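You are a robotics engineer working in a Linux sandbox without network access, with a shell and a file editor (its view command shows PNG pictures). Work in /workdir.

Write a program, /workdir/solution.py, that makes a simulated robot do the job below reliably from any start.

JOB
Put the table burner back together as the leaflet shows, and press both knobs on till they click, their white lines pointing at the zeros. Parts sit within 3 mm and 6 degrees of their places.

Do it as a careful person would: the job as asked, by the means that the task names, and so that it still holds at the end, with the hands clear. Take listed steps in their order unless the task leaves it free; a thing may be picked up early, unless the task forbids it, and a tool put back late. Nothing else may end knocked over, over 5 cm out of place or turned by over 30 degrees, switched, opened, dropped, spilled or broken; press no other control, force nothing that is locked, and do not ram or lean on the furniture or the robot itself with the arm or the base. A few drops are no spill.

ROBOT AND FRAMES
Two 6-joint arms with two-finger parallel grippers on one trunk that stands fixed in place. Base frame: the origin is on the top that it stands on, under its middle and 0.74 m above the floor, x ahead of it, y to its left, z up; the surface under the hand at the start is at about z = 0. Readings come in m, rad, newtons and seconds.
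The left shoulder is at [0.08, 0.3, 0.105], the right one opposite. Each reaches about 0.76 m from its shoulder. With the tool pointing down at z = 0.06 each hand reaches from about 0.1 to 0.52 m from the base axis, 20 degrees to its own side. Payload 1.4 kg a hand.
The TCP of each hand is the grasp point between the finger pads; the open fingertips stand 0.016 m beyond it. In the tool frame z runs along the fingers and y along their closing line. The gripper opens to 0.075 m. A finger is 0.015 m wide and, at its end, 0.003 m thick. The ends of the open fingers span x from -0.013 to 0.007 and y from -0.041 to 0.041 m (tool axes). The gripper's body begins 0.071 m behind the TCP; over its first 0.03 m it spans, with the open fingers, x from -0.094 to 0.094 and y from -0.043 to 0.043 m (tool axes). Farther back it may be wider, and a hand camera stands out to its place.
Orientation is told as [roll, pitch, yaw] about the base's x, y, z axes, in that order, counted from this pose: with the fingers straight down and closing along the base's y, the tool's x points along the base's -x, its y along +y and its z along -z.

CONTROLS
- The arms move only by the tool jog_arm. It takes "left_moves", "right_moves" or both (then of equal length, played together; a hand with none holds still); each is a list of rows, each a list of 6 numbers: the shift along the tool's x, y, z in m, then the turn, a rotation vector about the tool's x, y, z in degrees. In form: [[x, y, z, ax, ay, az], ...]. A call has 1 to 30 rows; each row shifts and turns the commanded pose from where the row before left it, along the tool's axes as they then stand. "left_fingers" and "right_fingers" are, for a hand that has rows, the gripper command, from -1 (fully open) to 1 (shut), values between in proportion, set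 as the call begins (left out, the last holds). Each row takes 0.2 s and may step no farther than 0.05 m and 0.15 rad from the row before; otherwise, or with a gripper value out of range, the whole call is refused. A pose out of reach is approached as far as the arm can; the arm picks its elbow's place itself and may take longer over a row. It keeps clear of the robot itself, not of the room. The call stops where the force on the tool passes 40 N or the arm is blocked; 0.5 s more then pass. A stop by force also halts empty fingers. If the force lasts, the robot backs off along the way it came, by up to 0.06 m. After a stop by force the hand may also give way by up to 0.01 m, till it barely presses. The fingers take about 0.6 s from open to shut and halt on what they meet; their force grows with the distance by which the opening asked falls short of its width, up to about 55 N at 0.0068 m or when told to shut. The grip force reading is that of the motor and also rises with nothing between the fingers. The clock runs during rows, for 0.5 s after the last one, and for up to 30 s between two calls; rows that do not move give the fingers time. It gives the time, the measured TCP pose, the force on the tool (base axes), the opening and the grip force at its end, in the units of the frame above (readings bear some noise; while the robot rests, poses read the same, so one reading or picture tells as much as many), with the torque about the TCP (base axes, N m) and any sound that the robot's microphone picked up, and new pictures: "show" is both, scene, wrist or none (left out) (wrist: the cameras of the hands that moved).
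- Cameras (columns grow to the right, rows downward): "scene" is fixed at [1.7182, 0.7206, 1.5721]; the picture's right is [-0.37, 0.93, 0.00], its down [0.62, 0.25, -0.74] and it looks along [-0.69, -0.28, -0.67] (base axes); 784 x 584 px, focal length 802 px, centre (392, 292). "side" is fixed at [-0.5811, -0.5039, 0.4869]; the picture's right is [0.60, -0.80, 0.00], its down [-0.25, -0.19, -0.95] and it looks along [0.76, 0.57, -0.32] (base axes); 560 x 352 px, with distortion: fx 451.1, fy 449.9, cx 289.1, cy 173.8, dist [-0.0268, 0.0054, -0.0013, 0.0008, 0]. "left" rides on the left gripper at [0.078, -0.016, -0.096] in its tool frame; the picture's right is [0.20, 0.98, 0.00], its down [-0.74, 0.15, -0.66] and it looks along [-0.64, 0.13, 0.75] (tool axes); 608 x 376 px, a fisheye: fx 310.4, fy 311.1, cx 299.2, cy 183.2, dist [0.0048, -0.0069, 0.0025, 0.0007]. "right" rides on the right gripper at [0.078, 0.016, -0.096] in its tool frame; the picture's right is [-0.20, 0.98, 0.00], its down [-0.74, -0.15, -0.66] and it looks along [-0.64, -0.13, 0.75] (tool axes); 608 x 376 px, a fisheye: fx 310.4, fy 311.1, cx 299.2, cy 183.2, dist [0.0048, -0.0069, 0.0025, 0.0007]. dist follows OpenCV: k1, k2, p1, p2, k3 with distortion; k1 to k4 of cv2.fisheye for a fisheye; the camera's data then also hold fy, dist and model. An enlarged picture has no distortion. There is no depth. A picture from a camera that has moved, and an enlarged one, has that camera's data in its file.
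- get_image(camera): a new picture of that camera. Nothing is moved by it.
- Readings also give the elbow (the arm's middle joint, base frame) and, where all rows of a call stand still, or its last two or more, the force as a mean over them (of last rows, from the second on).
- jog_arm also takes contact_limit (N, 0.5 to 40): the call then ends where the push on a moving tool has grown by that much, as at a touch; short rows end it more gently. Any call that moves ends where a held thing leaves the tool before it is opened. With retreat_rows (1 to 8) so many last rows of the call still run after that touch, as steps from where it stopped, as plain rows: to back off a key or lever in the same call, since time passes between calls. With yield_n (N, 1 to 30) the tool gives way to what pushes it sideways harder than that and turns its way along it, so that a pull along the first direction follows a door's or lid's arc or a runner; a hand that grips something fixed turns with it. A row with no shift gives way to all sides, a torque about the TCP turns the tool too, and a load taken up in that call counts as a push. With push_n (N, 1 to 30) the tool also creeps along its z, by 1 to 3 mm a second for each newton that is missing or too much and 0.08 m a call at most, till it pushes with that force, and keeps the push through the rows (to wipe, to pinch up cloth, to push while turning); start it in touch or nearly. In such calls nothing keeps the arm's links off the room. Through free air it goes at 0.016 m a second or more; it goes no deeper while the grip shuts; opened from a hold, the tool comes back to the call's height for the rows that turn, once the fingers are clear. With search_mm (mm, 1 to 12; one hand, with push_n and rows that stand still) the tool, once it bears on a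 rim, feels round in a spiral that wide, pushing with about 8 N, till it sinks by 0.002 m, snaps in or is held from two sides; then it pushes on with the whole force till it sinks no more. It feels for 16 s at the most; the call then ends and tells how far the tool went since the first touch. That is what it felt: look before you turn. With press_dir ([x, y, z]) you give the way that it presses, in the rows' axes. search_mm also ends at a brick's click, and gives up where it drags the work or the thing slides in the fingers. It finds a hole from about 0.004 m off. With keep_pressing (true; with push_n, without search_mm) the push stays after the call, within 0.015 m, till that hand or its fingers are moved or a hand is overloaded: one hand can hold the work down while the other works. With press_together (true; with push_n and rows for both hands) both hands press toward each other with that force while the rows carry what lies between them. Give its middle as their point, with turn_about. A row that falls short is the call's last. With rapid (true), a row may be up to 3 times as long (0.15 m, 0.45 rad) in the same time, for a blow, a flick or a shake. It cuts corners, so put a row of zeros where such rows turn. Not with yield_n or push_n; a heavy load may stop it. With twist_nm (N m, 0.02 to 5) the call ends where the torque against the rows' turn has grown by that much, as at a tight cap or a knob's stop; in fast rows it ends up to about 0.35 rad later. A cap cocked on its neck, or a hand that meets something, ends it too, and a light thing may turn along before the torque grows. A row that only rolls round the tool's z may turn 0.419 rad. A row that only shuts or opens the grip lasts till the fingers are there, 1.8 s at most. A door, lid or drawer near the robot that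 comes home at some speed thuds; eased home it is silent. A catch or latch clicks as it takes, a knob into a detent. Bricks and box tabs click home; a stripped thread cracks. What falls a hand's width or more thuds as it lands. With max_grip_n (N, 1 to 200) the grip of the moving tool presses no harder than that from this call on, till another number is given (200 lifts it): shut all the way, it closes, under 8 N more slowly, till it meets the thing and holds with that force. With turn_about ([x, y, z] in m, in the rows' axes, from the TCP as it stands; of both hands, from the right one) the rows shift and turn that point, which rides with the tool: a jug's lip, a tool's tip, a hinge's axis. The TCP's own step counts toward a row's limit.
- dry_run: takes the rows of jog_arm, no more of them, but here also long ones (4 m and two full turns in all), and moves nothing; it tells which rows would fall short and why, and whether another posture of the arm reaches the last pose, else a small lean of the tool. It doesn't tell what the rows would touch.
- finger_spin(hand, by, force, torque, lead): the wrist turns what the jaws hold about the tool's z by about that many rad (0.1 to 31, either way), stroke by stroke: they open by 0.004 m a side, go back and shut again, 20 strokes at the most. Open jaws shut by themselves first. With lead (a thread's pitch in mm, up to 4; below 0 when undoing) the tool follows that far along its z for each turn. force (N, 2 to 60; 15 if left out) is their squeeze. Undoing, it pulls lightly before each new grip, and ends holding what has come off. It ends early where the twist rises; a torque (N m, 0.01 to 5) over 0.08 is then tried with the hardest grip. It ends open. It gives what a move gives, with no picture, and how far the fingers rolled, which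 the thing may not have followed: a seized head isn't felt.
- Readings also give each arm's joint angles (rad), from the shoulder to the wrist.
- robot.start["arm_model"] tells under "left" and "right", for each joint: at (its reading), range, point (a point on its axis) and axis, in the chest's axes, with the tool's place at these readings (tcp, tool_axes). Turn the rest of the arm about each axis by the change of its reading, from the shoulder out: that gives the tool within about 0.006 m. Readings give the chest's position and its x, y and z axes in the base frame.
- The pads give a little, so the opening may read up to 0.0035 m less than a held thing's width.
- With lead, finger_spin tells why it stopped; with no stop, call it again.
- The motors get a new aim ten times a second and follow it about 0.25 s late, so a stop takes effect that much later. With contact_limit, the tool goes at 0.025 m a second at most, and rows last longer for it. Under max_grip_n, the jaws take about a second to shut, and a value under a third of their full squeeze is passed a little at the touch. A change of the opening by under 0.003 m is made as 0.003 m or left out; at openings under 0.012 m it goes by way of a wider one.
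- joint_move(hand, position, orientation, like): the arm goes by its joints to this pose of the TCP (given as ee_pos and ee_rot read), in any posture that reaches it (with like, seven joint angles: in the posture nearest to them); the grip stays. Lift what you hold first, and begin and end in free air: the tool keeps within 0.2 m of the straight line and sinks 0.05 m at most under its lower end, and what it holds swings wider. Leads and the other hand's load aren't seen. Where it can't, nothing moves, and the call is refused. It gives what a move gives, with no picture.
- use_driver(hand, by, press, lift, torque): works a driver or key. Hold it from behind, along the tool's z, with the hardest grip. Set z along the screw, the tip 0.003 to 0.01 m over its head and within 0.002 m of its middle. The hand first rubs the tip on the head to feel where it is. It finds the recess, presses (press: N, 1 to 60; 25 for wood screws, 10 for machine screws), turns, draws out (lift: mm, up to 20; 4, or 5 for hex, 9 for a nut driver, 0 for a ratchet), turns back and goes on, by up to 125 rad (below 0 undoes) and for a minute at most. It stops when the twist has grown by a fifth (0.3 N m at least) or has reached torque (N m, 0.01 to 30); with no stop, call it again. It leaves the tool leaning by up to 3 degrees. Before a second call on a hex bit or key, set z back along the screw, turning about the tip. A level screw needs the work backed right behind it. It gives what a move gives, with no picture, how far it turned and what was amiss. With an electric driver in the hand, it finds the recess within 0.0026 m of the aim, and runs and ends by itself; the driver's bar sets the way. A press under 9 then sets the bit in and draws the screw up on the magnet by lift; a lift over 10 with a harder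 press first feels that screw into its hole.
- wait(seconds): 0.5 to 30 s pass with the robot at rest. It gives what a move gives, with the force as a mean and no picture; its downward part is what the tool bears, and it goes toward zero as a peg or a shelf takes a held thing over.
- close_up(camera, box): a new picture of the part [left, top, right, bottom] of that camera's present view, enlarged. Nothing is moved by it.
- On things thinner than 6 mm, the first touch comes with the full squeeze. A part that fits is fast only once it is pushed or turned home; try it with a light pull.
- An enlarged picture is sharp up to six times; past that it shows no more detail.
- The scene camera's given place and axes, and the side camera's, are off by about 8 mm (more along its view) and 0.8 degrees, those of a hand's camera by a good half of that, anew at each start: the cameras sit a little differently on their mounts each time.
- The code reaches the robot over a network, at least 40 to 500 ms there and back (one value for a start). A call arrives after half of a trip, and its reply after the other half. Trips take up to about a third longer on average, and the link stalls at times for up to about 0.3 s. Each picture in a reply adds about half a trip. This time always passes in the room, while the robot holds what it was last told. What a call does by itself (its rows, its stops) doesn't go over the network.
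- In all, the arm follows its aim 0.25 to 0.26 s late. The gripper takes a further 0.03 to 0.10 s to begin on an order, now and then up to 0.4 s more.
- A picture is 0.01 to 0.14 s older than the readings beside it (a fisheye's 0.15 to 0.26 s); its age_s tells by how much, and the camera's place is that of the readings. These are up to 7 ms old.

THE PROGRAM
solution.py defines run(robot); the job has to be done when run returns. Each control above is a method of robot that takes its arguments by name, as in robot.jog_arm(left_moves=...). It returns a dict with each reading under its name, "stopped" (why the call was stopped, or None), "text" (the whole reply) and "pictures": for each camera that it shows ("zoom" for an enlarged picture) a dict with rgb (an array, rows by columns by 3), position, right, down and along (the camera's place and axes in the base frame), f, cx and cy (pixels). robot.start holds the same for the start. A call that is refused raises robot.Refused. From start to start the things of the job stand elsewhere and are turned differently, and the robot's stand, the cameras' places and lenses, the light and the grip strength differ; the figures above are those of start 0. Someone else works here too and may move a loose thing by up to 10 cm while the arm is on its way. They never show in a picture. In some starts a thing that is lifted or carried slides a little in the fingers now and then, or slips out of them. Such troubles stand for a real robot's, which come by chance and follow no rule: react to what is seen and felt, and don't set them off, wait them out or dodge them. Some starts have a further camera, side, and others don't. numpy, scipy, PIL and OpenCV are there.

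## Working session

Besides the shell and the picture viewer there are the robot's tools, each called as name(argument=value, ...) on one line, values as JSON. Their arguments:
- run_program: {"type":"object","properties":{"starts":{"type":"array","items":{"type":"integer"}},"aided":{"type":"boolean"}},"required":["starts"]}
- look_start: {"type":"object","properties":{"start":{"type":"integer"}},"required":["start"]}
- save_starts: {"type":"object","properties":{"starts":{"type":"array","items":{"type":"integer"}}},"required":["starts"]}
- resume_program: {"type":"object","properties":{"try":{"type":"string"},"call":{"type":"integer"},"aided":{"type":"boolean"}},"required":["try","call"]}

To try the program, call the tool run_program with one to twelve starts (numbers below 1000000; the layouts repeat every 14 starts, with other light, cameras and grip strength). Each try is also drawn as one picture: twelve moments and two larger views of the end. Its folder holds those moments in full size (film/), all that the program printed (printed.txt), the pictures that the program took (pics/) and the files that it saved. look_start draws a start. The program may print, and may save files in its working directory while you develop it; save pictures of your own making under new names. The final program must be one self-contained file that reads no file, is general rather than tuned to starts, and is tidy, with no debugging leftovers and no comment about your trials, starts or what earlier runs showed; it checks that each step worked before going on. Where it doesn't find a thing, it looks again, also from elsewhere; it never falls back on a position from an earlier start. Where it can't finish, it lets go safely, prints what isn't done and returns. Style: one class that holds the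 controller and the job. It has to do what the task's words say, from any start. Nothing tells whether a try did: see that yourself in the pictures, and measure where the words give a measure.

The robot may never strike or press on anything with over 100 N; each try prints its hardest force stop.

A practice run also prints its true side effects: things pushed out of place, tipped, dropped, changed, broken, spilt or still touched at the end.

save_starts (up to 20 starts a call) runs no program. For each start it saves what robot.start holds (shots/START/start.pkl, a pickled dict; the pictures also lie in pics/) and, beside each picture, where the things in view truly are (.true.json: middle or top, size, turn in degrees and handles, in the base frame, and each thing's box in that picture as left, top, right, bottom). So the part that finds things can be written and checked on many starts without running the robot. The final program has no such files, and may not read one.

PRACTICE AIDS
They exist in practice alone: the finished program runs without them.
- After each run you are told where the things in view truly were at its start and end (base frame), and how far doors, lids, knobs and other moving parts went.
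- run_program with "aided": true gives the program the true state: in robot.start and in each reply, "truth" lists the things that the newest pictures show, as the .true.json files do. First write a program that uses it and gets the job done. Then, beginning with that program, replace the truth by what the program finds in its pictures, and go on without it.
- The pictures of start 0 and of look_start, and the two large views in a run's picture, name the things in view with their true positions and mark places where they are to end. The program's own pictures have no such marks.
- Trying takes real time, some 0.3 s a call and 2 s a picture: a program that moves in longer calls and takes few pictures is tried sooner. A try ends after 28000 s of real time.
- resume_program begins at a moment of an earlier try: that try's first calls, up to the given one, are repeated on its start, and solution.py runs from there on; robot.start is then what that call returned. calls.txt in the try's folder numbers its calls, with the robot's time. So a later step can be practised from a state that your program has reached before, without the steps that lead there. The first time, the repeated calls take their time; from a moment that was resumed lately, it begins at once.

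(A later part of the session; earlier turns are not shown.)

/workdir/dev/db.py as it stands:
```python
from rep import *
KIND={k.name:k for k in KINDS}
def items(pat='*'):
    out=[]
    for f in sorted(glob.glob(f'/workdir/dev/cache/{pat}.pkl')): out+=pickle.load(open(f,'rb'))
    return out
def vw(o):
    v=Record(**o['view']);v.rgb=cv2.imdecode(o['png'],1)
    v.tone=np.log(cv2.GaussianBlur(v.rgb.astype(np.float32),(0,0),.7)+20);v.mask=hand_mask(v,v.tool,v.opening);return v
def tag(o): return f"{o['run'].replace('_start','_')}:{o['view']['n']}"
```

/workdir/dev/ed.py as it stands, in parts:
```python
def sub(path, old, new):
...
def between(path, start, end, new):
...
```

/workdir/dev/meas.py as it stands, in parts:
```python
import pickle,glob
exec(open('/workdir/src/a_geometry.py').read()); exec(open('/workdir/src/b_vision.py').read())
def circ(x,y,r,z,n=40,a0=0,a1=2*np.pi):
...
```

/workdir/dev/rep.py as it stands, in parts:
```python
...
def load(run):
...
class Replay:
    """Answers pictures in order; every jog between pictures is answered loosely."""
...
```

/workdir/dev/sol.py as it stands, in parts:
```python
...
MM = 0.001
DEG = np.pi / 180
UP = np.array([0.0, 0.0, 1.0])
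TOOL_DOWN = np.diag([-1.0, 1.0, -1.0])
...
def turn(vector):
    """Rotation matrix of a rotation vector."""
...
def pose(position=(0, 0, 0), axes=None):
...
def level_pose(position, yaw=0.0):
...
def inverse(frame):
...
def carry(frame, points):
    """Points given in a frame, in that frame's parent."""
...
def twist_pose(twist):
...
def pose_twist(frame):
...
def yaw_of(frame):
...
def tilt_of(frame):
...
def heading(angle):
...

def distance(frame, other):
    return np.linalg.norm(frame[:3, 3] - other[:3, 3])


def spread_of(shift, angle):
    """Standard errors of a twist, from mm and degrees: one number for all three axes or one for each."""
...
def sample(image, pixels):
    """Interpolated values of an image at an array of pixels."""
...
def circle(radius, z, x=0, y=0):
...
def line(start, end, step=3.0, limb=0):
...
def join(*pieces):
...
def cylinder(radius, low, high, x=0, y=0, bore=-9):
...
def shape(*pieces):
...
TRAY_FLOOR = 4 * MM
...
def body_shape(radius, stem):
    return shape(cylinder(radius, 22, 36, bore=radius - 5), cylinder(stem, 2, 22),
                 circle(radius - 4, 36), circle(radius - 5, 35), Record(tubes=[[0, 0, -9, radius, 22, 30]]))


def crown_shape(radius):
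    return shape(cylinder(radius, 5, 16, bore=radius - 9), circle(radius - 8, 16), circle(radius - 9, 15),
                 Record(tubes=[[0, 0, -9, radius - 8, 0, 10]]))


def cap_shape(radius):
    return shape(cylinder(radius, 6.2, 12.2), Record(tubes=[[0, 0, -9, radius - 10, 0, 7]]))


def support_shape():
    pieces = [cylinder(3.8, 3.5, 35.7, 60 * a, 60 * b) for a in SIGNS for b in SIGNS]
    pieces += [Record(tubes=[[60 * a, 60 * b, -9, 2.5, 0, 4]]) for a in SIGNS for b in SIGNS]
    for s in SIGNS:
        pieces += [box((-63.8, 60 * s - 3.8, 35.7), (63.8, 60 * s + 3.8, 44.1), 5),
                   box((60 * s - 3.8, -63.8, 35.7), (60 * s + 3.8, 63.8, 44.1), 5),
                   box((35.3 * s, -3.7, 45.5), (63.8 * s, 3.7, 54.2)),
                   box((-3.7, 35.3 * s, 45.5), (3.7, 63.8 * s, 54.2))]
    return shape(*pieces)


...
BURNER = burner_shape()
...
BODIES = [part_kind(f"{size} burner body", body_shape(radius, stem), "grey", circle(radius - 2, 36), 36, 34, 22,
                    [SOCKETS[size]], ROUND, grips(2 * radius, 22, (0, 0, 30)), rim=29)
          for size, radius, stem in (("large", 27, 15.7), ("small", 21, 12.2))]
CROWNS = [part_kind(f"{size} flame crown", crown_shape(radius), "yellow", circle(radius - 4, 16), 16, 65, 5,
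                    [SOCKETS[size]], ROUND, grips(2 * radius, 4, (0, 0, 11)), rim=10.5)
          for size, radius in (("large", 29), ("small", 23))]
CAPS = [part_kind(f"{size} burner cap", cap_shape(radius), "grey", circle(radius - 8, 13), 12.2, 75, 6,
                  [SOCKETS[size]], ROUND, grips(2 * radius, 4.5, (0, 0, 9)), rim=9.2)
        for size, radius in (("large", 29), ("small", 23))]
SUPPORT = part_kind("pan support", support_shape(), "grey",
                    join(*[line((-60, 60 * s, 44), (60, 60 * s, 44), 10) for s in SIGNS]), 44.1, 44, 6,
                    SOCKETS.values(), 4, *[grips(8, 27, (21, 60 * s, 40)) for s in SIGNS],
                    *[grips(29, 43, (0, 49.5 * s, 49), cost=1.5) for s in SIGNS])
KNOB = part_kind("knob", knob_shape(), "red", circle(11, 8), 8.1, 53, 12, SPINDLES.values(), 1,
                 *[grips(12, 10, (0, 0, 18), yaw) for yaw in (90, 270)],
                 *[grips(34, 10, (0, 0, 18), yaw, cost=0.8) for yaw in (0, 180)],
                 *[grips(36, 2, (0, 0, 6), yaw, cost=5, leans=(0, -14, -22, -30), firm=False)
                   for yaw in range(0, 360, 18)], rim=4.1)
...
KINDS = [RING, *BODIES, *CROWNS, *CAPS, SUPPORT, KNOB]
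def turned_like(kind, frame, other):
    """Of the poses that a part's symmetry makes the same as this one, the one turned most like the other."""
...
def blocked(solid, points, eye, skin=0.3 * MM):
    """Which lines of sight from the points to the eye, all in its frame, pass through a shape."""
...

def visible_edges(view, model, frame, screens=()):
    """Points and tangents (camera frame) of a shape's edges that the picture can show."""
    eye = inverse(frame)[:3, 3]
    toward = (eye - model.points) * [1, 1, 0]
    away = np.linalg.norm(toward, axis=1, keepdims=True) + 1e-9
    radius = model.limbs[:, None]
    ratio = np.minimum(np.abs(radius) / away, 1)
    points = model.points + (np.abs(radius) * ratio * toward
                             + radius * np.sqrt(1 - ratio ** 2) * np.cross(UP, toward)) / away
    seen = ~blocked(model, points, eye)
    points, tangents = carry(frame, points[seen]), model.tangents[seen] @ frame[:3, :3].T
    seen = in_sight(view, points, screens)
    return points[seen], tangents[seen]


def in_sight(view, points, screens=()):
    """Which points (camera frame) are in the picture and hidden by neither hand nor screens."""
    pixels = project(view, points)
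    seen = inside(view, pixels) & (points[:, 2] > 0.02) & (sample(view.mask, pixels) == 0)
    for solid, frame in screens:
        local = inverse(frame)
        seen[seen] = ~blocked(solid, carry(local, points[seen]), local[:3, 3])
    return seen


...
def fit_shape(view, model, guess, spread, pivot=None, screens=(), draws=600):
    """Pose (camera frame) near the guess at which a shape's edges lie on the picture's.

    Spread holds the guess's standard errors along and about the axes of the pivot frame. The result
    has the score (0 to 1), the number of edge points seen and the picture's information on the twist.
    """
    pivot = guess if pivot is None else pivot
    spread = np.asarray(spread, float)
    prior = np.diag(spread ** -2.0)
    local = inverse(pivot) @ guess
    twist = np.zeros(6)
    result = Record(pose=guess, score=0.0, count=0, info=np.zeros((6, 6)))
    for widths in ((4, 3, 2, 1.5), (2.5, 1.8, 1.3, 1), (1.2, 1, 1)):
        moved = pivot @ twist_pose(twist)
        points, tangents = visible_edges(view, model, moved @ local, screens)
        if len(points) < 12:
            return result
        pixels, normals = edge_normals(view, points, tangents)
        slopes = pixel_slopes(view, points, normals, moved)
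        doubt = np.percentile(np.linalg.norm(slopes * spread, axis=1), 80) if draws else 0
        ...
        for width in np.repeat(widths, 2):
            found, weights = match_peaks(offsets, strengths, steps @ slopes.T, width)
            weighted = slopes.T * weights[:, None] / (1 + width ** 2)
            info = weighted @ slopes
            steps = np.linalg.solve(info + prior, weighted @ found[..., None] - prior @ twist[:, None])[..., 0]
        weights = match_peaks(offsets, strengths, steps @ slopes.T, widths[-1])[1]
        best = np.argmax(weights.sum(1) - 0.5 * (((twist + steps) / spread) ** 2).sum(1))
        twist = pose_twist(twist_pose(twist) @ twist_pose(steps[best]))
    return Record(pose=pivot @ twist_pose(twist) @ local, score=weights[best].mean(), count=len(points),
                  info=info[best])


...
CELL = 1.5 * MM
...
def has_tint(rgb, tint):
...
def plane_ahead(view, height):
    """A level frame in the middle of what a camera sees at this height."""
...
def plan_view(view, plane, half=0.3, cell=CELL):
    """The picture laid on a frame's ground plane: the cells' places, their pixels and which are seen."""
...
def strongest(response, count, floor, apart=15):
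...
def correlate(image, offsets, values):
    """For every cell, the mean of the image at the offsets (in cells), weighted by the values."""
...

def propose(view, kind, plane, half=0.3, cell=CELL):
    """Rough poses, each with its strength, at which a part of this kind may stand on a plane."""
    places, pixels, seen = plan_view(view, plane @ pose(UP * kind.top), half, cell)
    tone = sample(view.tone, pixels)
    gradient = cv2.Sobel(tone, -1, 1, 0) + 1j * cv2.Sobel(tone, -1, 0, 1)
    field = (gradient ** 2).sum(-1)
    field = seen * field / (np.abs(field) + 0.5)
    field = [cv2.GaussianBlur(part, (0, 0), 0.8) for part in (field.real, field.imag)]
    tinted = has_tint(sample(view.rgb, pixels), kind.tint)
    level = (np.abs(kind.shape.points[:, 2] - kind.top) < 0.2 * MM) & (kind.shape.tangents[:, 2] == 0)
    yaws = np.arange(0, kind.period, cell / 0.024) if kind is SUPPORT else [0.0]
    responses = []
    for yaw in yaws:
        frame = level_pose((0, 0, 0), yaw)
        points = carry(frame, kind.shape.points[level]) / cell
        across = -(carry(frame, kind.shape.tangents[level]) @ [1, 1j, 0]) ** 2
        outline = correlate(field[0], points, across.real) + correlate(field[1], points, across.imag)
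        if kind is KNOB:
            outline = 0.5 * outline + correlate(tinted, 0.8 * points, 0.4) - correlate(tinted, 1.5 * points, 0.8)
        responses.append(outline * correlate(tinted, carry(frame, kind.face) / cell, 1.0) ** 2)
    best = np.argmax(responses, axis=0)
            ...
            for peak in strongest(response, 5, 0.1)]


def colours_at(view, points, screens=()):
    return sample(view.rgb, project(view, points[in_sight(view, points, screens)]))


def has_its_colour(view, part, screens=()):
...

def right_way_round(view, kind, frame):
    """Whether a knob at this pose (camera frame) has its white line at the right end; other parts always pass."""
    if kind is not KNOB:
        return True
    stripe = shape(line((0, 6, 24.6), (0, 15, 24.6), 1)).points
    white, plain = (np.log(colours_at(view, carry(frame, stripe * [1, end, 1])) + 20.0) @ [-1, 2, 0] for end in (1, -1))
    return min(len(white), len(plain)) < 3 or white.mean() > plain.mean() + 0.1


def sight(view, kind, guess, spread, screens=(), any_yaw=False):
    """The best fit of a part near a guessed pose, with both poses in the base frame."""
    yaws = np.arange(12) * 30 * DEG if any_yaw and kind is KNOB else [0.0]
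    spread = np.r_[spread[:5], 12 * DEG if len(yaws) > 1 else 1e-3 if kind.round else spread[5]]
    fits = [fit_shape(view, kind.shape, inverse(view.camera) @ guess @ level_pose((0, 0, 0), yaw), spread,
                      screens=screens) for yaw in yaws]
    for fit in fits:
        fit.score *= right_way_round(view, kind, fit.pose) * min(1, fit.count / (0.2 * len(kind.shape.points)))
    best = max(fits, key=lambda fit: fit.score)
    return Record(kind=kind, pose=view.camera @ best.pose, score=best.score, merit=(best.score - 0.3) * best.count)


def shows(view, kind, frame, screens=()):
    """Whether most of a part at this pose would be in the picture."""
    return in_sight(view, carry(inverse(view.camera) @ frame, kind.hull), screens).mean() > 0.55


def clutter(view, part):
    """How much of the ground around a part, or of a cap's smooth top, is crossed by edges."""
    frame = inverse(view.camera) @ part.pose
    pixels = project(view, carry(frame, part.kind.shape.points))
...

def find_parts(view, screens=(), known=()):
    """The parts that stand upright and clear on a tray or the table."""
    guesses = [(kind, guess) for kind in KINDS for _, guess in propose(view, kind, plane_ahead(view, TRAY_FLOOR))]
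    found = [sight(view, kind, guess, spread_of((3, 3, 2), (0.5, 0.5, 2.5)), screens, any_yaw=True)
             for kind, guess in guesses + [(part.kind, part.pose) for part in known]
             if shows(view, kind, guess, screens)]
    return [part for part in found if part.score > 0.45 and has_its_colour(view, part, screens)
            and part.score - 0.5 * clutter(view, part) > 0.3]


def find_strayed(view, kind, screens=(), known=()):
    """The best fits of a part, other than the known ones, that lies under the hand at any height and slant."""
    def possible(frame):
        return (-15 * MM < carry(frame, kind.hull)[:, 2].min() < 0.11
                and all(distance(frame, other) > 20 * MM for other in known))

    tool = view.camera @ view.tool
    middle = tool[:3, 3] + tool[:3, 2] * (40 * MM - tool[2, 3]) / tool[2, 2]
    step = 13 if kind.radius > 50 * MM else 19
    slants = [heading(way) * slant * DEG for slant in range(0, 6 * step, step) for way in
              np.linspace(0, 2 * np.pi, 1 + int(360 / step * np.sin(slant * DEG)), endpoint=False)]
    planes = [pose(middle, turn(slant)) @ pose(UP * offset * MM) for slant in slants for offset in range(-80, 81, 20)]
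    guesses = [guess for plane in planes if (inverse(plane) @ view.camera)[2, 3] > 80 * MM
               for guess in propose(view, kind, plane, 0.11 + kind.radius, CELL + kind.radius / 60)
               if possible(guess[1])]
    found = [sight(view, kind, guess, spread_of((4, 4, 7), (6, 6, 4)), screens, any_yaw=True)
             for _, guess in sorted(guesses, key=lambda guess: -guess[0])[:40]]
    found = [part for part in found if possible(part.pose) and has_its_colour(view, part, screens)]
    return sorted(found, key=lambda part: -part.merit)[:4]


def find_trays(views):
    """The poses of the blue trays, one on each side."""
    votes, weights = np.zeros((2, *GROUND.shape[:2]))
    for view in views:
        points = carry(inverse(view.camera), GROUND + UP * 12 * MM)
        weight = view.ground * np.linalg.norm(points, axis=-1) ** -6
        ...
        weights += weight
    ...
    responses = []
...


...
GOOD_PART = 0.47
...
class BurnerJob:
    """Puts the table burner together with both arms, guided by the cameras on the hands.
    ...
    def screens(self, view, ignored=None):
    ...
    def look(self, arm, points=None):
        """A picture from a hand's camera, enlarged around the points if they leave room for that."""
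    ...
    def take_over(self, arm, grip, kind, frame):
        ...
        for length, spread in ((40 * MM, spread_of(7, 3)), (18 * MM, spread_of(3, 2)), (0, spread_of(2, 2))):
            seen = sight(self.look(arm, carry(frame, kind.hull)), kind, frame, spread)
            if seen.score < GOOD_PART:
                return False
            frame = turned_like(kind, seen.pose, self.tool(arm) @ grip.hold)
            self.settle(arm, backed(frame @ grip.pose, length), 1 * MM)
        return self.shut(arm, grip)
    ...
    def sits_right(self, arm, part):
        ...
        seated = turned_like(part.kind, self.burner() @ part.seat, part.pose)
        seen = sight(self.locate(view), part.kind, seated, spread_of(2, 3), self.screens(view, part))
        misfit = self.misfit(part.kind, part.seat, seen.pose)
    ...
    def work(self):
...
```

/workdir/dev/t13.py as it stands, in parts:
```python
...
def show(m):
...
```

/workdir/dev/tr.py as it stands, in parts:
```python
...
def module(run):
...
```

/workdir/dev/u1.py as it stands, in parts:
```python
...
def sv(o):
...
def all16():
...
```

```bash
cd /workdir/dev; export OMP_NUM_THREADS=1 OPENBLAS_NUM_THREADS=1
cat > e1.py <<'E'
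from ed import *
sub('c_shapes.py','''    return shape(cylinder(radius, 22, 36, bore=radius - 5), cylinder(stem, 2, 22),
''','''    return shape(cylinder(radius, 22, 36, bore=radius - 5), cylinder(stem, 2, 22), circle(stem - 2.1, 0),
''')
between('c_shapes.py','def crown_shape','def support_shape','''def crown_shape(radius):
    return shape(cylinder(radius, 5, 16, bore=radius - 9), circle(radius - 8, 16), circle(radius - 9, 15),
                 circle(radius - 7.6, 0.5), circle(radius - 9, -0.6), Record(tubes=[[0, 0, -9, radius - 7.6, 0.5, 10]]))


def cap_shape(radius):
    return shape(cylinder(radius, 6.2, 12.2), circle(radius - 9.6, 1), Record(tubes=[[0, 0, -9, radius - 9.6, 1, 7]]))


''')
between('d_fit.py','def visible_edges','def in_sight','''def facing_edges(model, eye):
    """Points and tangents of the edges that a shape shows to an eye, all in its own frame."""
    toward = (eye - model.points) * [1, 1, 0]
    away = np.linalg.norm(toward, axis=1, keepdims=True) + 1e-9
    radius = model.limbs[:, None]
    ratio = np.minimum(np.abs(radius) / away, 1)
    points = model.points + (np.abs(radius) * ratio * toward
                             + radius * np.sqrt(1 - ratio ** 2) * np.cross(UP, toward)) / away
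    seen = ~blocked(model, points, eye)
    return points[seen], model.tangents[seen]


def visible_edges(view, model, frame, screens=()):
    """Points and tangents (camera frame) of a shape's edges that the picture can show."""
    points, tangents = facing_edges(model, inverse(frame)[:3, 3])
    points, tangents = carry(frame, points), tangents @ frame[:3, :3].T
    seen = in_sight(view, points, screens)
    return points[seen], tangents[seen]


''')
E
PYTHONPATH=. python e1.py; cat ../build.sh; cat ../src/[a-y]*.py > sol.py; cat mk1.log mk2.log
cat > u3.py <<'E'
from u1 import *
def flip(k): return pose(UP*2*k.rim,TOOL_DOWN)
def both(v,k,f,scr=()):
    a=[sight(v,k,f@s,spread_of(2.5,(2,2,3)),scr) for s in (np.eye(4),flip(k))]
    return a
if __name__=='__main__':
  for o in all16():
    k=KIND[o['kind']]
    if o['who']=='aim' and k.rim and k is not KNOB:
        v=sv(o);a=both(v,k,o['pose'],o['screens'])
        print(o['run'],o['n'],k.name,'zoom' if v.fisheye is None else 'fish',round(tilt_of(o['pose'])/DEG),f"old {o['score']:.2f} true {a[0].score:.2f} {a[0].merit:.0f} flipped {a[1].score:.2f} {a[1].merit:.0f}")
E
python u3.py
```

```text
#!/bin/bash
cd /workdir && cat src/[a-y]*.py > dev/sol.py && cp dev/sol.py solution.py
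for f in "$@"; do cat "$f" >> solution.py; done
5 78 small burner cap fish 1 old 0.78 true 0.78 35 flipped 0.59 31
5 80 small burner cap zoom 1 old 0.80 true 0.80 37 flipped 0.58 30
5 127 small burner cap fish 180 old 0.81 true 0.68 40 flipped 0.81 37
5 129 small burner cap zoom 180 old 0.80 true 0.76 50 flipped 0.80 37
5 167 small flame crown fish 2 old 0.68 true 0.69 57 flipped 0.56 39
5 170 small flame crown zoom 0 old 0.75 true 0.75 64 flipped 0.46 23
5 214 small flame crown fish 179 old 0.72 true 0.61 46 flipped 0.54 36
5 216 small flame crown zoom 180 old 0.78 true 0.72 62 flipped 0.53 33
5 252 small burner body fish 1 old 0.57 true 0.57 41 flipped 0.40 15
5 254 small burner body zoom 1 old 0.66 true 0.66 54 flipped 0.34 6
5 300 small burner body fish 179 old 0.54 true 0.54 37 flipped 0.31 2
5 302 small burner body zoom 179 old 0.49 true 0.51 32 flipped 0.24 -10
5 374 large burner cap fish 1 old 0.77 true 0.77 40 flipped 0.52 28
5 376 large burner cap zoom 0 old 0.76 true 0.76 39 flipped 0.52 28
5 421 large burner cap fish 180 old 0.78 true 0.65 46 flipped 0.77 41
5 424 large burner cap zoom 180 old 0.82 true 0.75 59 flipped 0.81 44
5 464 large flame crown fish 2 old 0.70 true 0.70 70 flipped 0.55 45
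5 467 large flame crown zoom 0 old 0.73 true 0.73 73 flipped 0.46 28
5 512 large flame crown fish 178 old 0.69 true 0.68 68 flipped 0.56 45
5 514 large flame crown zoom 179 old 0.76 true 0.74 79 flipped 0.47 30
5 556 large burner body fish 1 old 0.59 true 0.59 52 flipped 0.36 11
5 558 large burner body zoom 0 old 0.71 true 0.71 72 flipped 0.33 5
5 600 large burner body fish 179 old 0.72 true 0.71 74 flipped 0.40 18
5 602 large burner body zoom 179 old 0.71 true 0.70 71 flipped 0.35 9
0 87 small burner cap fish 0 old 0.74 true 0.74 33 flipped 0.56 28
0 89 small burner cap zoom 0 old 0.82 true 0.82 39 flipped 0.62 35
0 134 small burner cap fish 180 old 0.75 true 0.68 41 flipped 0.75 34
0 136 small burner cap zoom 179 old 0.83 true 0.76 50 flipped 0.83 39
0 144 small flame crown fish 2 old 0.64 true 0.65 51 flipped 0.55 36
0 146 small flame crown zoom 1 old 0.70 true 0.71 57 flipped 0.49 29
0 157 small burner body fish 0 old 0.66 true 0.66 53 flipped 0.42 18
0 159 small burner body zoom 0 old 0.77 true 0.76 69 flipped 0.40 15
0 205 small burner body fish 179 old 0.26 true 0.27 -4 flipped 0.26 -5
0 243 large burner cap fish 1 old 0.70 true 0.71 34 flipped 0.52 29
0 245 large burner cap zoom 1 old 0.76 true 0.75 39 flipped 0.57 34
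0 290 large burner cap fish 179 old 0.75 true 0.70 51 flipped 0.75 38
0 292 large burner cap zoom 180 old 0.78 true 0.75 58 flipped 0.78 42
0 330 large flame crown fish 1 old 0.71 true 0.71 72 flipped 0.53 41
0 332 large flame crown zoom 1 old 0.10 true 0.11 -32 flipped 0.10 -35
0 338 large burner body fish 0 old 0.61 true 0.61 55 flipped 0.41 18
0 340 large burner body zoom 0 old 0.68 true 0.68 65 flipped 0.39 16
0 386 large burner body fish 178 old 0.45 true 0.65 62 flipped 0.38 13
```

```bash
cd /workdir/dev; export OMP_NUM_THREADS=1 OPENBLAS_NUM_THREADS=1; for i in $(seq 56); do pgrep -f mkcache >/dev/null || break; sleep 10; done; cat mk1.log mk2.log
```

```text
014_start23 115
014_start29 99
014_start31 127
014_start34 132
014_start35 99
014_start37 129
014_start38 114
014_start39 99
014_start40 101
014_start9 122
```

```bash
cd /workdir/dev; export OMP_NUM_THREADS=1 OPENBLAS_NUM_THREADS=1
cat > u4.py <<'E'
from u3 import *
import collections
def scr(o,v,skip):
    j=BurnerJob.__new__(BurnerJob);j.state=np.r_[o['burner'][:2,3],yaw_of(o['burner'])]
    j.fitted=[Record(kind=KIND[n],seat=s) for n,s in o['fitted'] if not(n==o['kind'] and o['what']=='sits_right' and np.allclose(s,o['seat']))]
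    j.loose=[Record(kind=KIND[n],pose=p) for n,p in o['loose'] if distance(p,skip)>.01]
    return j.screens(v)
if __name__=='__main__':
  R=collections.defaultdict(list)
  for o in items('014*'):
    if o['what'] in('aim','sits_right') and ('cap' in o['kind'] or 'crown' in o['kind']) and o['ok']:
        k=KIND[o['kind']];v=vw(o);f=o['pose'] if o['what']=='aim' else o['burner']@o['seat']
        a=both(v,k,f,scr(o,v,f))
        R[o['what'],k.name,'zoom' if v.fisheye is None else 'fish'].append((a[1].merit-a[0].merit,a[1].score/a[0].score,tag(o)))
  for key in sorted(R):
    r=sorted(R[key],reverse=True);print(key,len(r),[f'{x[0]:.0f} {x[1]:.2f} {x[2]}' for x in r[:3]])
E
python u4.py
```

```text
('aim', 'large burner cap', 'fish') 10 ['-6 0.73 014_39:237', '-7 0.72 014_40:242', '-8 0.71 014_34:231']
('aim', 'large burner cap', 'zoom') 10 ['-6 0.74 014_40:244', '-8 0.72 014_29:253', '-8 0.71 014_34:233']
('aim', 'large flame crown', 'fish') 12 ['-15 0.87 014_39:185', '-17 0.84 014_31:216', '-18 0.84 014_29:196']
('aim', 'large flame crown', 'zoom') 12 ['-34 0.67 014_31:198', '-44 0.63 014_29:198', '-48 0.59 014_31:218']
('aim', 'small burner cap', 'fish') 10 ['-4 0.76 014_31:290', '-6 0.74 014_29:276', '-8 0.72 014_37:288']
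('aim', 'small burner cap', 'zoom') 10 ['-3 0.78 014_31:292', '-6 0.74 014_29:278', '-8 0.72 014_34:258']
('aim', 'small flame crown', 'fish') 10 ['-13 0.85 014_31:239', '-15 0.85 014_35:215', '-16 0.84 014_39:212']
('aim', 'small flame crown', 'zoom') 10 ['-36 0.65 014_39:215', '-37 0.64 014_34:210', '-38 0.65 014_23:232']
('sits_right', 'large burner cap', 'zoom') 10 ['-3 0.77 014_34:250', '-5 0.75 014_40:264', '-7 0.72 014_39:258']
('sits_right', 'large flame crown', 'zoom') 10 ['-41 0.66 014_29:219', '-44 0.62 014_31:235', '-48 0.60 014_23:224']
('sits_right', 'small burner cap', 'zoom') 10 ['-2 0.79 014_31:310', '-3 0.72 014_29:298', '-6 0.75 014_34:276']
('sits_right', 'small flame crown', 'zoom') 10 ['-30 0.67 014_31:257', '-33 0.66 014_29:247', '-33 0.67 014_40:237']
```

```bash
cd /workdir/dev; export OMP_NUM_THREADS=1 OPENBLAS_NUM_THREADS=1
cat > e1.py <<'E'
from ed import *
sub('a_geometry.py','''def distance(frame, other):''','''def slants(low, high, step):
    """Rotations that tip the z axis evenly over a band of tilts (degrees)."""
    return [turn(heading(way) * tilt * DEG) for tilt in range(low, high + 1, step)
            for way in np.linspace(0, 2 * np.pi, 1 + int(360 / step * np.sin(tilt * DEG)), endpoint=False)]


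def distance(frame, other):''')
between('e_find.py','def propose(','def colours_at','''def upright_patterns(kind, cell=CELL):
    """The points and tangents of a part's clearest outline, each time with a pose that lays it on a plane."""
    level = (np.abs(kind.shape.points[:, 2] - kind.top) < 0.2 * MM) & (kind.shape.tangents[:, 2] == 0)
    yaws = np.arange(0, kind.period, cell / 0.024) if kind is SUPPORT else [0.0]
    return [(kind.shape.points[level], kind.shape.tangents[level], level_pose(-UP * kind.top, yaw)) for yaw in yaws]


def toppled_patterns(kind):
    """The same for the edges that an overturned part shows to an eye over the plane."""
    lies = [pose(axes=slant) @ level_pose(-UP * kind.rim, yaw * DEG)
            for slant in slants(45, 180, 15) for yaw in ([0] if kind.round else [0, 45, 90, 135])]
    return [(*facing_edges(kind.shape, carry(inverse(lie), 0.25 * UP)), lie) for lie in lies]


def propose(view, kind, patterns, plane, half=0.3, cell=CELL):
    """Rough poses, each with its strength, at which one of a part's patterns shows on a plane."""
    places, pixels, seen = plan_view(view, plane, half, cell)
    tone = sample(view.tone, pixels)
    gradient = cv2.Sobel(tone, -1, 1, 0) + 1j * cv2.Sobel(tone, -1, 0, 1)
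    field = (gradient ** 2).sum(-1)
    field = seen * field / (np.abs(field) + 0.5)
    field = [cv2.GaussianBlur(part, (0, 0), 0.8) for part in (field.real, field.imag)]
    tinted = has_tint(sample(view.rgb, pixels), kind.tint)
    responses = []
    for points, tangents, lie in patterns:
        points, across = carry(lie, points) / cell, -np.exp(2j * np.angle(tangents @ lie[:3, :3].T @ [1, 1j, 0]))
        outline = correlate(field[0], points, across.real) + correlate(field[1], points, across.imag)
        if kind is KNOB:
            outline = 0.5 * outline + correlate(tinted, 0.8 * points, 0.4) - correlate(tinted, 1.5 * points, 0.8)
        responses.append(outline * correlate(tinted, carry(lie, kind.face) / cell, 1.0) ** 2)
    best = np.argmax(responses, axis=0)
    response = np.max(responses, axis=0) * (np.linalg.norm(places - view.camera[:3, 3], axis=-1) < 0.44)
    return [(response[peak], pose(places[peak], plane[:3, :3]) @ patterns[best[peak]][2])
            for peak in strongest(response, 5, 0.1)]


''')
between('e_find.py','def right_way_round','def shows(','''def right_way_round(view, kind, frame):
    """False for a knob at this pose (camera frame) that shows its top without the white line at the right end."""
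    if kind is not KNOB or inverse(frame)[2, 3] < 0.4 * np.linalg.norm(frame[:3, 3]):
        return True
    stripe = shape(line((0, 6, 24.6), (0, 15, 24.6), 1)).points
    white, plain = (np.log(colours_at(view, carry(frame, stripe * [1, end, 1])) + 20.0) @ [-1, 2, 0] for end in (1, -1))
    return min(len(white), len(plain)) < 3 or white.mean() > plain.mean() + 0.1


def sight(view, kind, guess, spread, screens=(), any_way=False):
    """The best fit of a part near a guessed pose, with both poses in the base frame.

    With any_way, a knob may also be turned and a disc upside down, if that fits clearly better.
    """
    ways, spread = [np.eye(4)], np.r_[spread[:5], 1e-3 if kind.round else spread[5]]
    if any_way and kind is KNOB:
        ways, spread[5] = [level_pose((0, 0, 0), yaw * DEG) for yaw in range(0, 360, 30)], 12 * DEG
    elif any_way and kind.rim:
        ways.append(pose(2 * UP * kind.rim, TOOL_DOWN))
    found = []
    for way in ways:
        fit = fit_shape(view, kind.shape, inverse(view.camera) @ guess @ way, spread, screens=screens)
        score = fit.score * right_way_round(view, kind, fit.pose) * min(1, fit.count / (0.2 * len(kind.shape.points)))
        found.append(Record(kind=kind, pose=view.camera @ fit.pose, score=score, merit=(score - 0.3) * fit.count))
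    best = max(found, key=lambda part: part.merit)
    return best if best.merit > 1.1 * found[0].merit else found[0]


''')
between('e_find.py','def find_parts','def find_trays','''def find_parts(view, screens=(), known=()):
    """The parts that lie flat and clear on a tray or the table."""
    guesses = [(kind, guess) for kind in KINDS
               for _, guess in propose(view, kind, upright_patterns(kind), plane_ahead(view, TRAY_FLOOR + kind.top))]
    found = [sight(view, kind, guess, spread_of((3, 3, 2), (0.5, 0.5, 2.5)), screens, any_way=kind is KNOB)
             for kind, guess in guesses + [(part.kind, part.pose) for part in known]
             if shows(view, kind, guess, screens)]
    return [part for part in found if part.score > 0.45 and has_its_colour(view, part, screens)
            and part.score - 0.5 * clutter(view, part) > 0.3]


def find_strayed(view, kind, screens=(), known=()):
    """The best fits of a part, other than the known ones, that lies under the hand at any height and slant."""
    def possible(frame):
        return (-15 * MM < carry(frame, kind.hull)[:, 2].min() < 0.11
                and all(distance(frame, other) > 20 * MM for other in known))

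    def search(patterns, ways, count):
        planes = [pose(middle, axes) @ pose(UP * (kind.top + rise * MM)) for axes in ways for rise in range(-80, 81, 20)]
        guesses = [guess for plane in planes if (inverse(plane) @ view.camera)[2, 3] > 60 * MM
                   for guess in propose(view, kind, patterns, plane, 0.11 + kind.radius, cell) if possible(guess[1])]
        return [sight(view, kind, guess, spread_of((4, 4, 7), (6, 6, 4)), screens, any_way=True)
                for _, guess in sorted(guesses, key=lambda guess: -guess[0])[:count]]

    tool = view.camera @ view.tool
    middle = tool[:3, 3] + tool[:3, 2] * (40 * MM - tool[2, 3]) / tool[2, 2]
    cell, step = CELL + kind.radius / 60, 19 if kind.rim else 13
    found = search(upright_patterns(kind, cell), slants(0, 5 * step, step), 40)
    if kind.rim:
        facing = Rotation.align_vectors([view.camera[:3, 3] - middle], [UP])[0].as_matrix()
        found += search(toppled_patterns(kind), [facing], 20)
    found = [part for part in found if possible(part.pose) and has_its_colour(view, part, screens)]
    return sorted(found, key=lambda part: -part.merit)[:4]


''')
sub('j_work.py','any_yaw=True','any_way=True')
sub('j_work.py','''seated, spread_of(2, 3), self.screens(view, part))''','''seated, spread_of(2, 3), self.screens(view, part), any_way=True)''')
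sub('j_work.py','''            seen = sight(self.look(arm, carry(frame, kind.hull)), kind, frame, spread)
            if seen.score < GOOD_PART:
                return False
            frame = turned_like(kind, seen.pose, self.tool(arm) @ grip.hold)
''','''            view = self.look(arm, carry(frame, kind.hull))
            fit = fit_shape(view, kind.shape, inverse(view.camera) @ frame, spread)
            if fit.score < GOOD_PART:
                return False
            frame = turned_like(kind, view.camera @ fit.pose, self.tool(arm) @ grip.hold)
''')
E
PYTHONPATH=. python e1.py; cat ../src/[a-y]*.py > sol.py
cat > u5.py <<'E'
from u1 import *
import sys
cases={0:[(125,CAPS[1]),(195,BODIES[1]),(198,BODIES[1]),(201,BODIES[1]),(205,BODIES[1]),(377,BODIES[0]),(380,BODIES[0]),(383,BODIES[0])],5:[(205,CROWNS[1]),(291,BODIES[1]),(294,BODIES[1]),(297,BODIES[1]),(591,BODIES[0]),(594,BODIES[0]),(503,CROWNS[0]),(412,CAPS[0])]}
s=int(sys.argv[1])
V,W=pickle.load(open(f'cache/si_016_start{s}.pkl','rb'));W={o['n']:o for o in W}
for n,k in cases[s]:
    v=sv(W[n]);t=time.time();r=find_strayed(v,k,[(BURNER,inverse(v.camera)@W[n]['burner'])])
    print(s,n,k.name,f'{time.time()-t:.0f}s',' | '.join(f"{np.round(carry(p.pose,UP*k.height/2)/MM).astype(int)} t{tilt_of(p.pose)/DEG:.0f} {p.score:.2f} {p.merit:.0f}" for p in r[::2]))
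E
python u5.py 0 > a.txt & python u5.py 5; wait; cat a.txt
```

```text
5 205 small flame crown 9s [ 169 -110    3] t176 0.65 52 | [ 169 -109    2] t176 0.65 51
5 291 small burner body 9s [201 123  86] t59 0.51 34 | [235 112  75] t118 0.48 31
5 294 small burner body 9s [304 159  40] t110 0.65 46 | [228  68  40] t110 0.59 37
5 297 small burner body 8s [227  76  54] t112 0.60 42 | [270 123  50] t112 0.54 39
5 591 large burner body 8s [ 361 -204   23] t180 0.60 56 | [ 361 -204   23] t180 0.60 55
5 594 large burner body 9s [ 361 -203   23] t180 0.59 56 | [ 361 -203   24] t180 0.59 55
5 503 large flame crown 9s [336 321   9] t178 0.65 61 | [337 321   8] t176 0.64 61
5 412 large burner cap 9s [ 155 -118    5] t176 0.73 57 | [ 155 -118    5] t178 0.73 56
0 125 small burner cap 9s [401 213   5] t179 0.74 48 | [401 213   5] t177 0.73 47
0 195 small burner body 9s [322 211  11] t85 0.90 52 | [314 217  51] t85 0.74 46
0 198 small burner body 9s [255 367  13] t120 0.53 39 | [383 317  70] t120 0.49 31
0 201 small burner body 9s [302 245  31] t104 0.73 39 | [303 254  49] t104 0.45 23
0 205 small burner body 7s [381 237  21] t100 0.59 50 | [373 170  42] t113 0.50 25
0 377 large burner body 9s [ 261 -217   27] t170 0.69 73 | [ 261 -217   27] t170 0.68 72
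0 380 large burner body 9s [ 261 -217   27] t169 0.75 81 | [ 260 -217   27] t169 0.75 80
0 383 large burner body 9s [ 261 -217   27] t171 0.77 86 | [ 261 -217   26] t171 0.76 84
```

```bash
cd /workdir/dev; export OMP_NUM_THREADS=1 OPENBLAS_NUM_THREADS=1
cat > e1.py <<'E'
from ed import *
sub('d_fit.py','''    has the score (0 to 1), the number of edge points seen and the picture's information on the twist.
''','''    has the score (0 to 1), the least score of the edges that run in any one direction, the number of
    edge points seen and the picture's information on the twist.
''')
sub('d_fit.py','score=0.0, count=0,','score=0.0, least=0.0, count=0,')
sub('d_fit.py','''    return Record(pose=pivot @ twist_pose(twist) @ local, score=weights[best].mean(), count=len(points),
                  info=info[best])''','''    shares = (normals @ [[1, 0.7, 0, -0.7], [0, 0.7, 1, 0.7]]) ** 4
    return Record(pose=pivot @ twist_pose(twist) @ local, score=weights[best].mean(), count=len(points),
                  least=(weights[best] @ shares / (shares.sum(0) + 2)).min(), info=info[best])''')
sub('e_find.py','''        found.append(Record(kind=kind, pose=view.camera @ fit.pose, score=score, merit=(score - 0.3) * fit.count))
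''','''        found.append(Record(kind=kind, pose=view.camera @ fit.pose, score=score, least=fit.least,
                            merit=(score - 0.3) * fit.count))
''')
sub('e_find.py','''        outline = correlate(field[0]''','''        across /= 1 + (across * across.mean().conjugate()).real
        outline = correlate(field[0]''')
sub('e_find.py','''    found = [part for part in found if possible(part.pose) and has_its_colour(view, part, screens)]
''','''    found = [part for part in found if part.least > 0.3 and possible(part.pose) and has_its_colour(view, part, screens)]
''')
E
PYTHONPATH=. python e1.py; cat ../src/[a-y]*.py > sol.py; sed -i 's/{p.score:.2f} {p.merit/{p.score:.2f} {p.least:.2f} {p.merit/' u5.py
python u5.py 0 > a.txt & python u5.py 5; wait; cat a.txt;  python pics.py .8 3 016_start5:291,294,297
```

```text
5 205 small flame crown 9s [ 169 -110    3] t176 0.65 0.61 52 | [ 169 -109    2] t176 0.65 0.61 51
5 291 small burner body 9s [ 74  76 132] t154 0.48 0.36 11
5 294 small burner body 9s 
5 297 small burner body 9s [254  89  24] t112 0.74 0.44 31
5 591 large burner body 9s [ 361 -204   23] t180 0.60 0.55 56 | [ 361 -204   23] t180 0.60 0.55 55
5 594 large burner body 9s [ 361 -203   23] t180 0.59 0.55 56 | [ 361 -203   24] t180 0.59 0.55 55
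5 503 large flame crown 9s [336 321   9] t178 0.65 0.60 61 | [337 321   8] t176 0.64 0.60 61
5 412 large burner cap 9s [ 155 -118    5] t176 0.73 0.65 57 | [ 155 -118    5] t178 0.73 0.66 56
0 125 small burner cap 9s [401 213   5] t179 0.74 0.63 48 | [401 213   5] t177 0.73 0.63 47
0 195 small burner body 9s [390 372  50] t9 0.50 0.45 30 | [378 363  65] t2 0.48 0.46 27
0 198 small burner body 9s [390 345  69] t1 0.49 0.46 29 | [401 385  45] t141 0.47 0.36 26
0 201 small burner body 9s [383 234  33] t145 0.44 0.35 22 | [369 299  64] t35 0.38 0.32 11
0 205 small burner body 7s [381 237  21] t100 0.59 0.51 50 | [381 237  21] t100 0.58 0.49 48
0 377 large burner body 9s [ 261 -217   27] t170 0.69 0.63 73 | [ 261 -217   27] t170 0.68 0.63 72
0 380 large burner body 9s [ 261 -217   27] t169 0.75 0.68 81 | [ 260 -217   27] t169 0.75 0.68 80
0 383 large burner body 9s [ 261 -217   27] t171 0.77 0.70 86 | [ 261 -217   26] t171 0.76 0.69 84
```

View /workdir/dev/o.png

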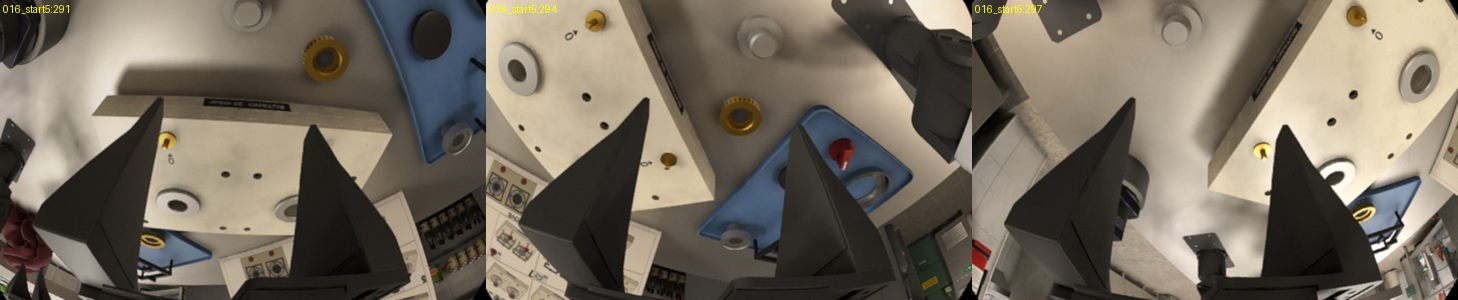

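```bash
cd /workdir/dev; export OMP_NUM_THREADS=1 OPENBLAS_NUM_THREADS=1
cat > u6.py <<'E'
from u1 import *
import sys
k=BODIES[1]
s=int(sys.argv[1])
V,W=pickle.load(open(f'cache/si_016_start{s}.pkl','rb'));W={o['n']:o for o in W}
if s==5: T=[o for o in V if o['n']==302][0]['pose'];ns=(291,294,297,300)
else:
    v=sv(W[205]);T=find_strayed(v,k)[0].pose;ns=(195,198,201,205,211)
P=toppled_patterns(k)
for n in ns:
    view=sv(W[n]);t=sight(view,k,T,spread_of(3,3))
    tool = view.camera @ view.tool
    middle = tool[:3, 3] + tool[:3, 2] * (40 * MM - tool[2, 3]) / tool[2, 2]
    facing = Rotation.align_vectors([view.camera[:3, 3] - middle], [UP])[0].as_matrix()
    G=[g for rise in range(-80,81,20) for g in propose(view,k,P,pose(middle,facing)@pose(UP*(k.top+rise*MM)),.11+k.radius,CELL+k.radius/60)]
    G.sort(key=lambda g:-g[0])
    c=carry(T,UP*k.rim)-view.camera[:3,3]
    print(n,f'true {t.score:.2f} {t.least:.2f} {t.merit:.0f} off {np.degrees(np.arccos(-c@facing[:,2]/np.linalg.norm(c))):.0f} top {G[0][0]:.2f} 20th {G[19][0]:.2f}',[f'#{i} {g[0]:.2f} d{np.linalg.norm(carry(g[1],UP*k.rim)-carry(T,UP*k.rim))/MM:.0f} a{tilt_of(inverse(T)@g[1])/DEG:.0f}' for i,g in enumerate(G) if np.linalg.norm(carry(g[1],UP*k.rim)-carry(T,UP*k.rim))<.03])
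E
python u6.py 0 > a.txt & python u6.py 5; wait; cat a.txt
```

```text
291 true 0.59 0.50 27 off 10 top 0.45 20th 0.27 ['#40 0.22 d24 a20', '#43 0.20 d19 a20']
294 true 0.49 0.45 31 off 8 top 0.45 20th 0.29 ['#26 0.27 d26 a5', '#27 0.27 d7 a5', '#34 0.26 d15 a5']
297 true 0.48 0.40 29 off 9 top 0.38 20th 0.22 ['#2 0.29 d19 a21', '#3 0.29 d22 a6', '#5 0.28 d5 a12']
300 true 0.54 0.47 37 off 4 top 0.33 20th 0.21 ['#1 0.30 d7 a3', '#2 0.27 d27 a13', '#5 0.24 d14 a3', '#11 0.22 d25 a35']
195 true 0.60 0.56 53 off 8 top 0.56 20th 0.30 ['#3 0.49 d29 a95', '#24 0.29 d26 a151', '#28 0.28 d28 a164']
198 true 0.58 0.54 34 off 10 top 0.66 20th 0.31 ['#18 0.32 d25 a151', '#27 0.27 d22 a91', '#32 0.26 d29 a149']
201 true 0.61 0.56 54 off 6 top 0.59 20th 0.34 ['#8 0.46 d22 a117', '#10 0.44 d28 a117', '#27 0.29 d27 a158', '#32 0.28 d26 a158']
205 true 0.59 0.51 50 off 6 top 0.42 20th 0.29 ['#2 0.40 d9 a11', '#3 0.40 d23 a86', '#6 0.39 d11 a11', '#27 0.26 d28 a153']
211 true 0.00 0.00 -0 off 76 top 0.31 20th 0.24 []
```

```bash
cd /workdir/dev; export OMP_NUM_THREADS=1 OPENBLAS_NUM_THREADS=1
cat > e1.py <<'E'
from ed import *
sub('e_find.py','''def toppled_patterns(kind):
    """The same for the edges that an overturned part shows to an eye over the plane."""''','''def toppled_patterns(kind, tilt):
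    """The same for the edges that a part at this tilt (degrees) shows to an eye over the plane."""''')
sub('e_find.py','slants(45, 180, 15)','slants([tilt], 15)')
between('a_geometry.py','def slants','def distance','''def slants(tilts, step):
    """Rotations that tip the z axis by these tilts in all directions, about a step apart (degrees)."""
    return [turn(heading(way) * tilt * DEG) for tilt in tilts
            for way in np.linspace(0, 2 * np.pi, 1 + int(360 / step * np.sin(tilt * DEG)), endpoint=False)]


''')
between('e_find.py','    def search(','    found = [part for part in found if part.least','''    def search(patterns, ways, count):
        planes = [pose(middle, axes) @ pose(UP * (kind.top + z * MM)) for axes in ways for z in range(-80, 81, 20)]
        guesses = [guess for plane in planes if (inverse(plane) @ view.camera)[2, 3] > 60 * MM
                   for guess in propose(view, kind, patterns, plane, 0.11 + kind.radius, cell) if possible(guess[1])]
        return [sight(view, kind, guess, spread_of((5, 5, 7), (6, 6, 4)), screens, any_way=kind is KNOB)
                for _, guess in sorted(guesses, key=lambda guess: -guess[0])[:count]]

    tool = view.camera @ view.tool
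    middle = tool[:3, 3] + tool[:3, 2] * (40 * MM - tool[2, 3]) / tool[2, 2]
    facing = Rotation.align_vectors([view.camera[:3, 3] - middle], [UP])[0].as_matrix()
    cell, step = CELL + kind.radius / 60, 19 if kind.rim else 13
    found = search(upright_patterns(kind, cell), slants(range(0, 6 * step, step), step), 40)
    for tilt in range(45, 181, 15) if kind.rim else ():
        found += search(toppled_patterns(kind, tilt), [facing], 8 if kind is KNOB else 25)
''')
E
PYTHONPATH=. python e1.py; cat ../src/[a-y]*.py > sol.py; sed -i 's/r\[::2\]/r[:3]/' u5.py
python u5.py 0 > a.txt & python u5.py 5; wait; cat a.txt
```

```text
5 205 small flame crown 9s [ 168 -110    4] t177 0.65 0.61 52 | [ 169 -109    2] t177 0.65 0.61 52 | [ 169 -109    2] t176 0.65 0.61 51
5 291 small burner body 12s [180 170  16] t179 0.59 0.51 28 | [180 170  16] t179 0.58 0.48 27 | [180 170  16] t179 0.58 0.50 27
5 294 small burner body 12s [180 171  16] t179 0.49 0.46 32 | [179 171  17] t179 0.49 0.46 31 | [179 171  16] t179 0.49 0.46 31
5 297 small burner body 12s [103 225  53] t53 0.60 0.33 37 | [106 225  56] t53 0.60 0.33 37 | [121 223  71] t88 0.61 0.33 35
5 591 large burner body 12s [ 362 -204   22] t180 0.61 0.55 57 | [ 362 -204   23] t180 0.60 0.55 57 | [ 362 -204   21] t179 0.60 0.55 56
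5 594 large burner body 13s [ 361 -203   24] t180 0.59 0.54 55 | [ 361 -203   23] t180 0.59 0.54 55 | [ 361 -203   22] t180 0.59 0.54 54
5 503 large flame crown 9s [336 321   9] t180 0.65 0.59 62 | [336 321   8] t176 0.65 0.60 61 | [336 321   9] t179 0.64 0.59 61
5 412 large burner cap 13s [ 155 -118    4] t177 0.74 0.66 57 | [ 155 -118    5] t177 0.73 0.65 56 | [ 155 -118    2] t172 0.74 0.69 56
0 125 small burner cap 11s [401 213   4] t179 0.74 0.63 48 | [401 213   6] t179 0.73 0.63 47 | [401 213   5] t179 0.73 0.62 47
0 195 small burner body 12s [383 238  25] t101 0.57 0.53 40 | [380 240  31] t96 0.52 0.48 37 | [390 371  50] t9 0.51 0.46 31
0 198 small burner body 12s [454 212 120] t43 0.55 0.32 40 | [390 346  69] t1 0.50 0.47 30 | [392 354  62] t5 0.49 0.45 29
0 201 small burner body 12s [383 238  23] t100 0.61 0.56 54 | [383 238  24] t101 0.61 0.57 54 | [383 237  22] t101 0.61 0.55 54
0 205 small burner body 11s [381 237  21] t100 0.59 0.51 50 | [381 237  22] t100 0.59 0.50 49 | [381 237  21] t100 0.59 0.50 49
0 377 large burner body 12s [ 262 -217   26] t170 0.69 0.64 73 | [ 261 -217   26] t170 0.69 0.64 73 | [ 261 -217   27] t170 0.68 0.64 73
0 380 large burner body 12s [ 261 -217   27] t169 0.75 0.68 81 | [ 261 -217   27] t169 0.75 0.68 80 | [ 261 -216   26] t169 0.75 0.68 80
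0 383 large burner body 12s [ 261 -217   26] t171 0.76 0.70 84 | [ 261 -217   26] t171 0.76 0.70 84 | [ 261 -217   26] t170 0.76 0.70 84
```

```bash
cd /workdir/dev; export OMP_NUM_THREADS=1 OPENBLAS_NUM_THREADS=1
cat > e1.py <<'E'
from ed import *
between('e_find.py','        score = fit.score * right_way','    best = max(found','''        score = min(fit.score, 1.35 * fit.least) * min(1, fit.count / (0.2 * len(kind.shape.points)))
        score *= right_way_round(view, kind, fit.pose)
        found.append(Record(kind=kind, pose=view.camera @ fit.pose, score=score, merit=(score - 0.3) * fit.count))
''')
sub('e_find.py','part.least > 0.3 and ','')
E
PYTHONPATH=. python e1.py; cat ../src/[a-y]*.py > sol.py
cat > u7.py <<'E'
from u4 import *
R=collections.defaultdict(list)
for o in items('014*'):
    if o['what'] in('aim','sits_right') and o['ok']:
        k=KIND[o['kind']];v=vw(o);f=o['pose'] if o['what']=='aim' else turned_like(k,o['burner']@o['seat'],o['pose'])
        S=scr(o,v,f);a=fit_shape(v,k.shape,inverse(v.camera)@f,spread_of(2,3),screens=S);b=sight(v,k,f,spread_of(2,3),S,True)
        d=pose_twist(inverse(turned_like(k,f,b.pose))@b.pose)/U
        R[o['what'],k.name].append((a.least/a.score,b.score,a.count/len(k.shape.points),-np.abs(d[:3]).max(),-np.abs(d[3:]).max()))
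for key in sorted(R): print(key,len(R[key]),np.min(R[key],axis=0))
E
cat > c17.py <<'E'
"""cache of find_strayed calls of logged runs"""
import sys,pickle
from tr import *
out=[]
for run in sys.argv[1:]:
    m=module(run);L=load(run);R=Replay(L);job=m.BurnerJob(R);o=m.find_strayed
    def fs(view,kind,screens=(),known=()):
        r=o(view,kind,screens,known)
        out.append(dict(run=run,n=R.n,view={k:x for k,x in vars(view).items() if k not in('arm','tone','strayed')},kind=kind.name,screens=screens,known=known,res=[(p.pose,p.score,p.merit) for p in r]));return r
    m.find_strayed=fs;m.print=lambda *a:None
    try: job.work()
    except (End,RuntimeError): pass
    print(run,len(out),flush=True)
pickle.dump(out,open('cache/strayed.pkl','wb'))
E
R=$(grep -l -E "slipped|isn't where" ../runs/01[34]_*/printed.txt | cut -d/ -f3); echo $R; nohup python c17.py $R > c17.log 2>&1 &
python u7.py
```

```text
013_start14 013_start15 013_start20 013_start25 014_start34 014_start9
('aim', 'drip ring') 40 [ 0.87  0.61  0.75 -0.06 -1.38]
('aim', 'knob') 57 [ 0.76  0.58  0.66 -0.43 -1.94]
('aim', 'large burner body') 28 [ 0.84  0.5   0.52 -0.12 -1.25]
('aim', 'large burner cap') 20 [ 0.8   0.71  0.53 -0.17 -1.52]
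('aim', 'large flame crown') 24 [ 0.91  0.6   0.56 -0.23 -2.25]
('aim', 'pan support') 42 [ 0.85  0.65  0.32 -0.05 -1.06]
('aim', 'small burner body') 20 [ 0.82  0.6   0.52 -0.11 -0.98]
('aim', 'small burner cap') 20 [ 0.81  0.69  0.54 -0.27 -1.72]
('aim', 'small flame crown') 20 [ 0.9   0.59  0.57 -0.29 -2.53]
('sits_right', 'drip ring') 20 [ 0.87  0.57  0.66 -2.21 -0.23]
('sits_right', 'knob') 20 [ 0.84  0.56  0.62 -1.44 -1.93]
('sits_right', 'large burner body') 10 [ 0.86  0.59  0.51 -0.71 -0.35]
('sits_right', 'large burner cap') 10 [ 0.83  0.68  0.5  -1.46 -0.46]
('sits_right', 'large flame crown') 10 [ 0.88  0.68  0.56 -1.24 -0.48]
('sits_right', 'pan support') 40 [ 0.91  0.6   0.46 -1.49 -0.43]
('sits_right', 'small burner body') 10 [ 0.8   0.57  0.5  -0.73 -0.41]
('sits_right', 'small burner cap') 10 [ 0.73  0.65  0.44 -1.3  -1.11]
('sits_right', 'small flame crown') 10 [ 0.85  0.67  0.57 -1.18 -0.8 ]
```

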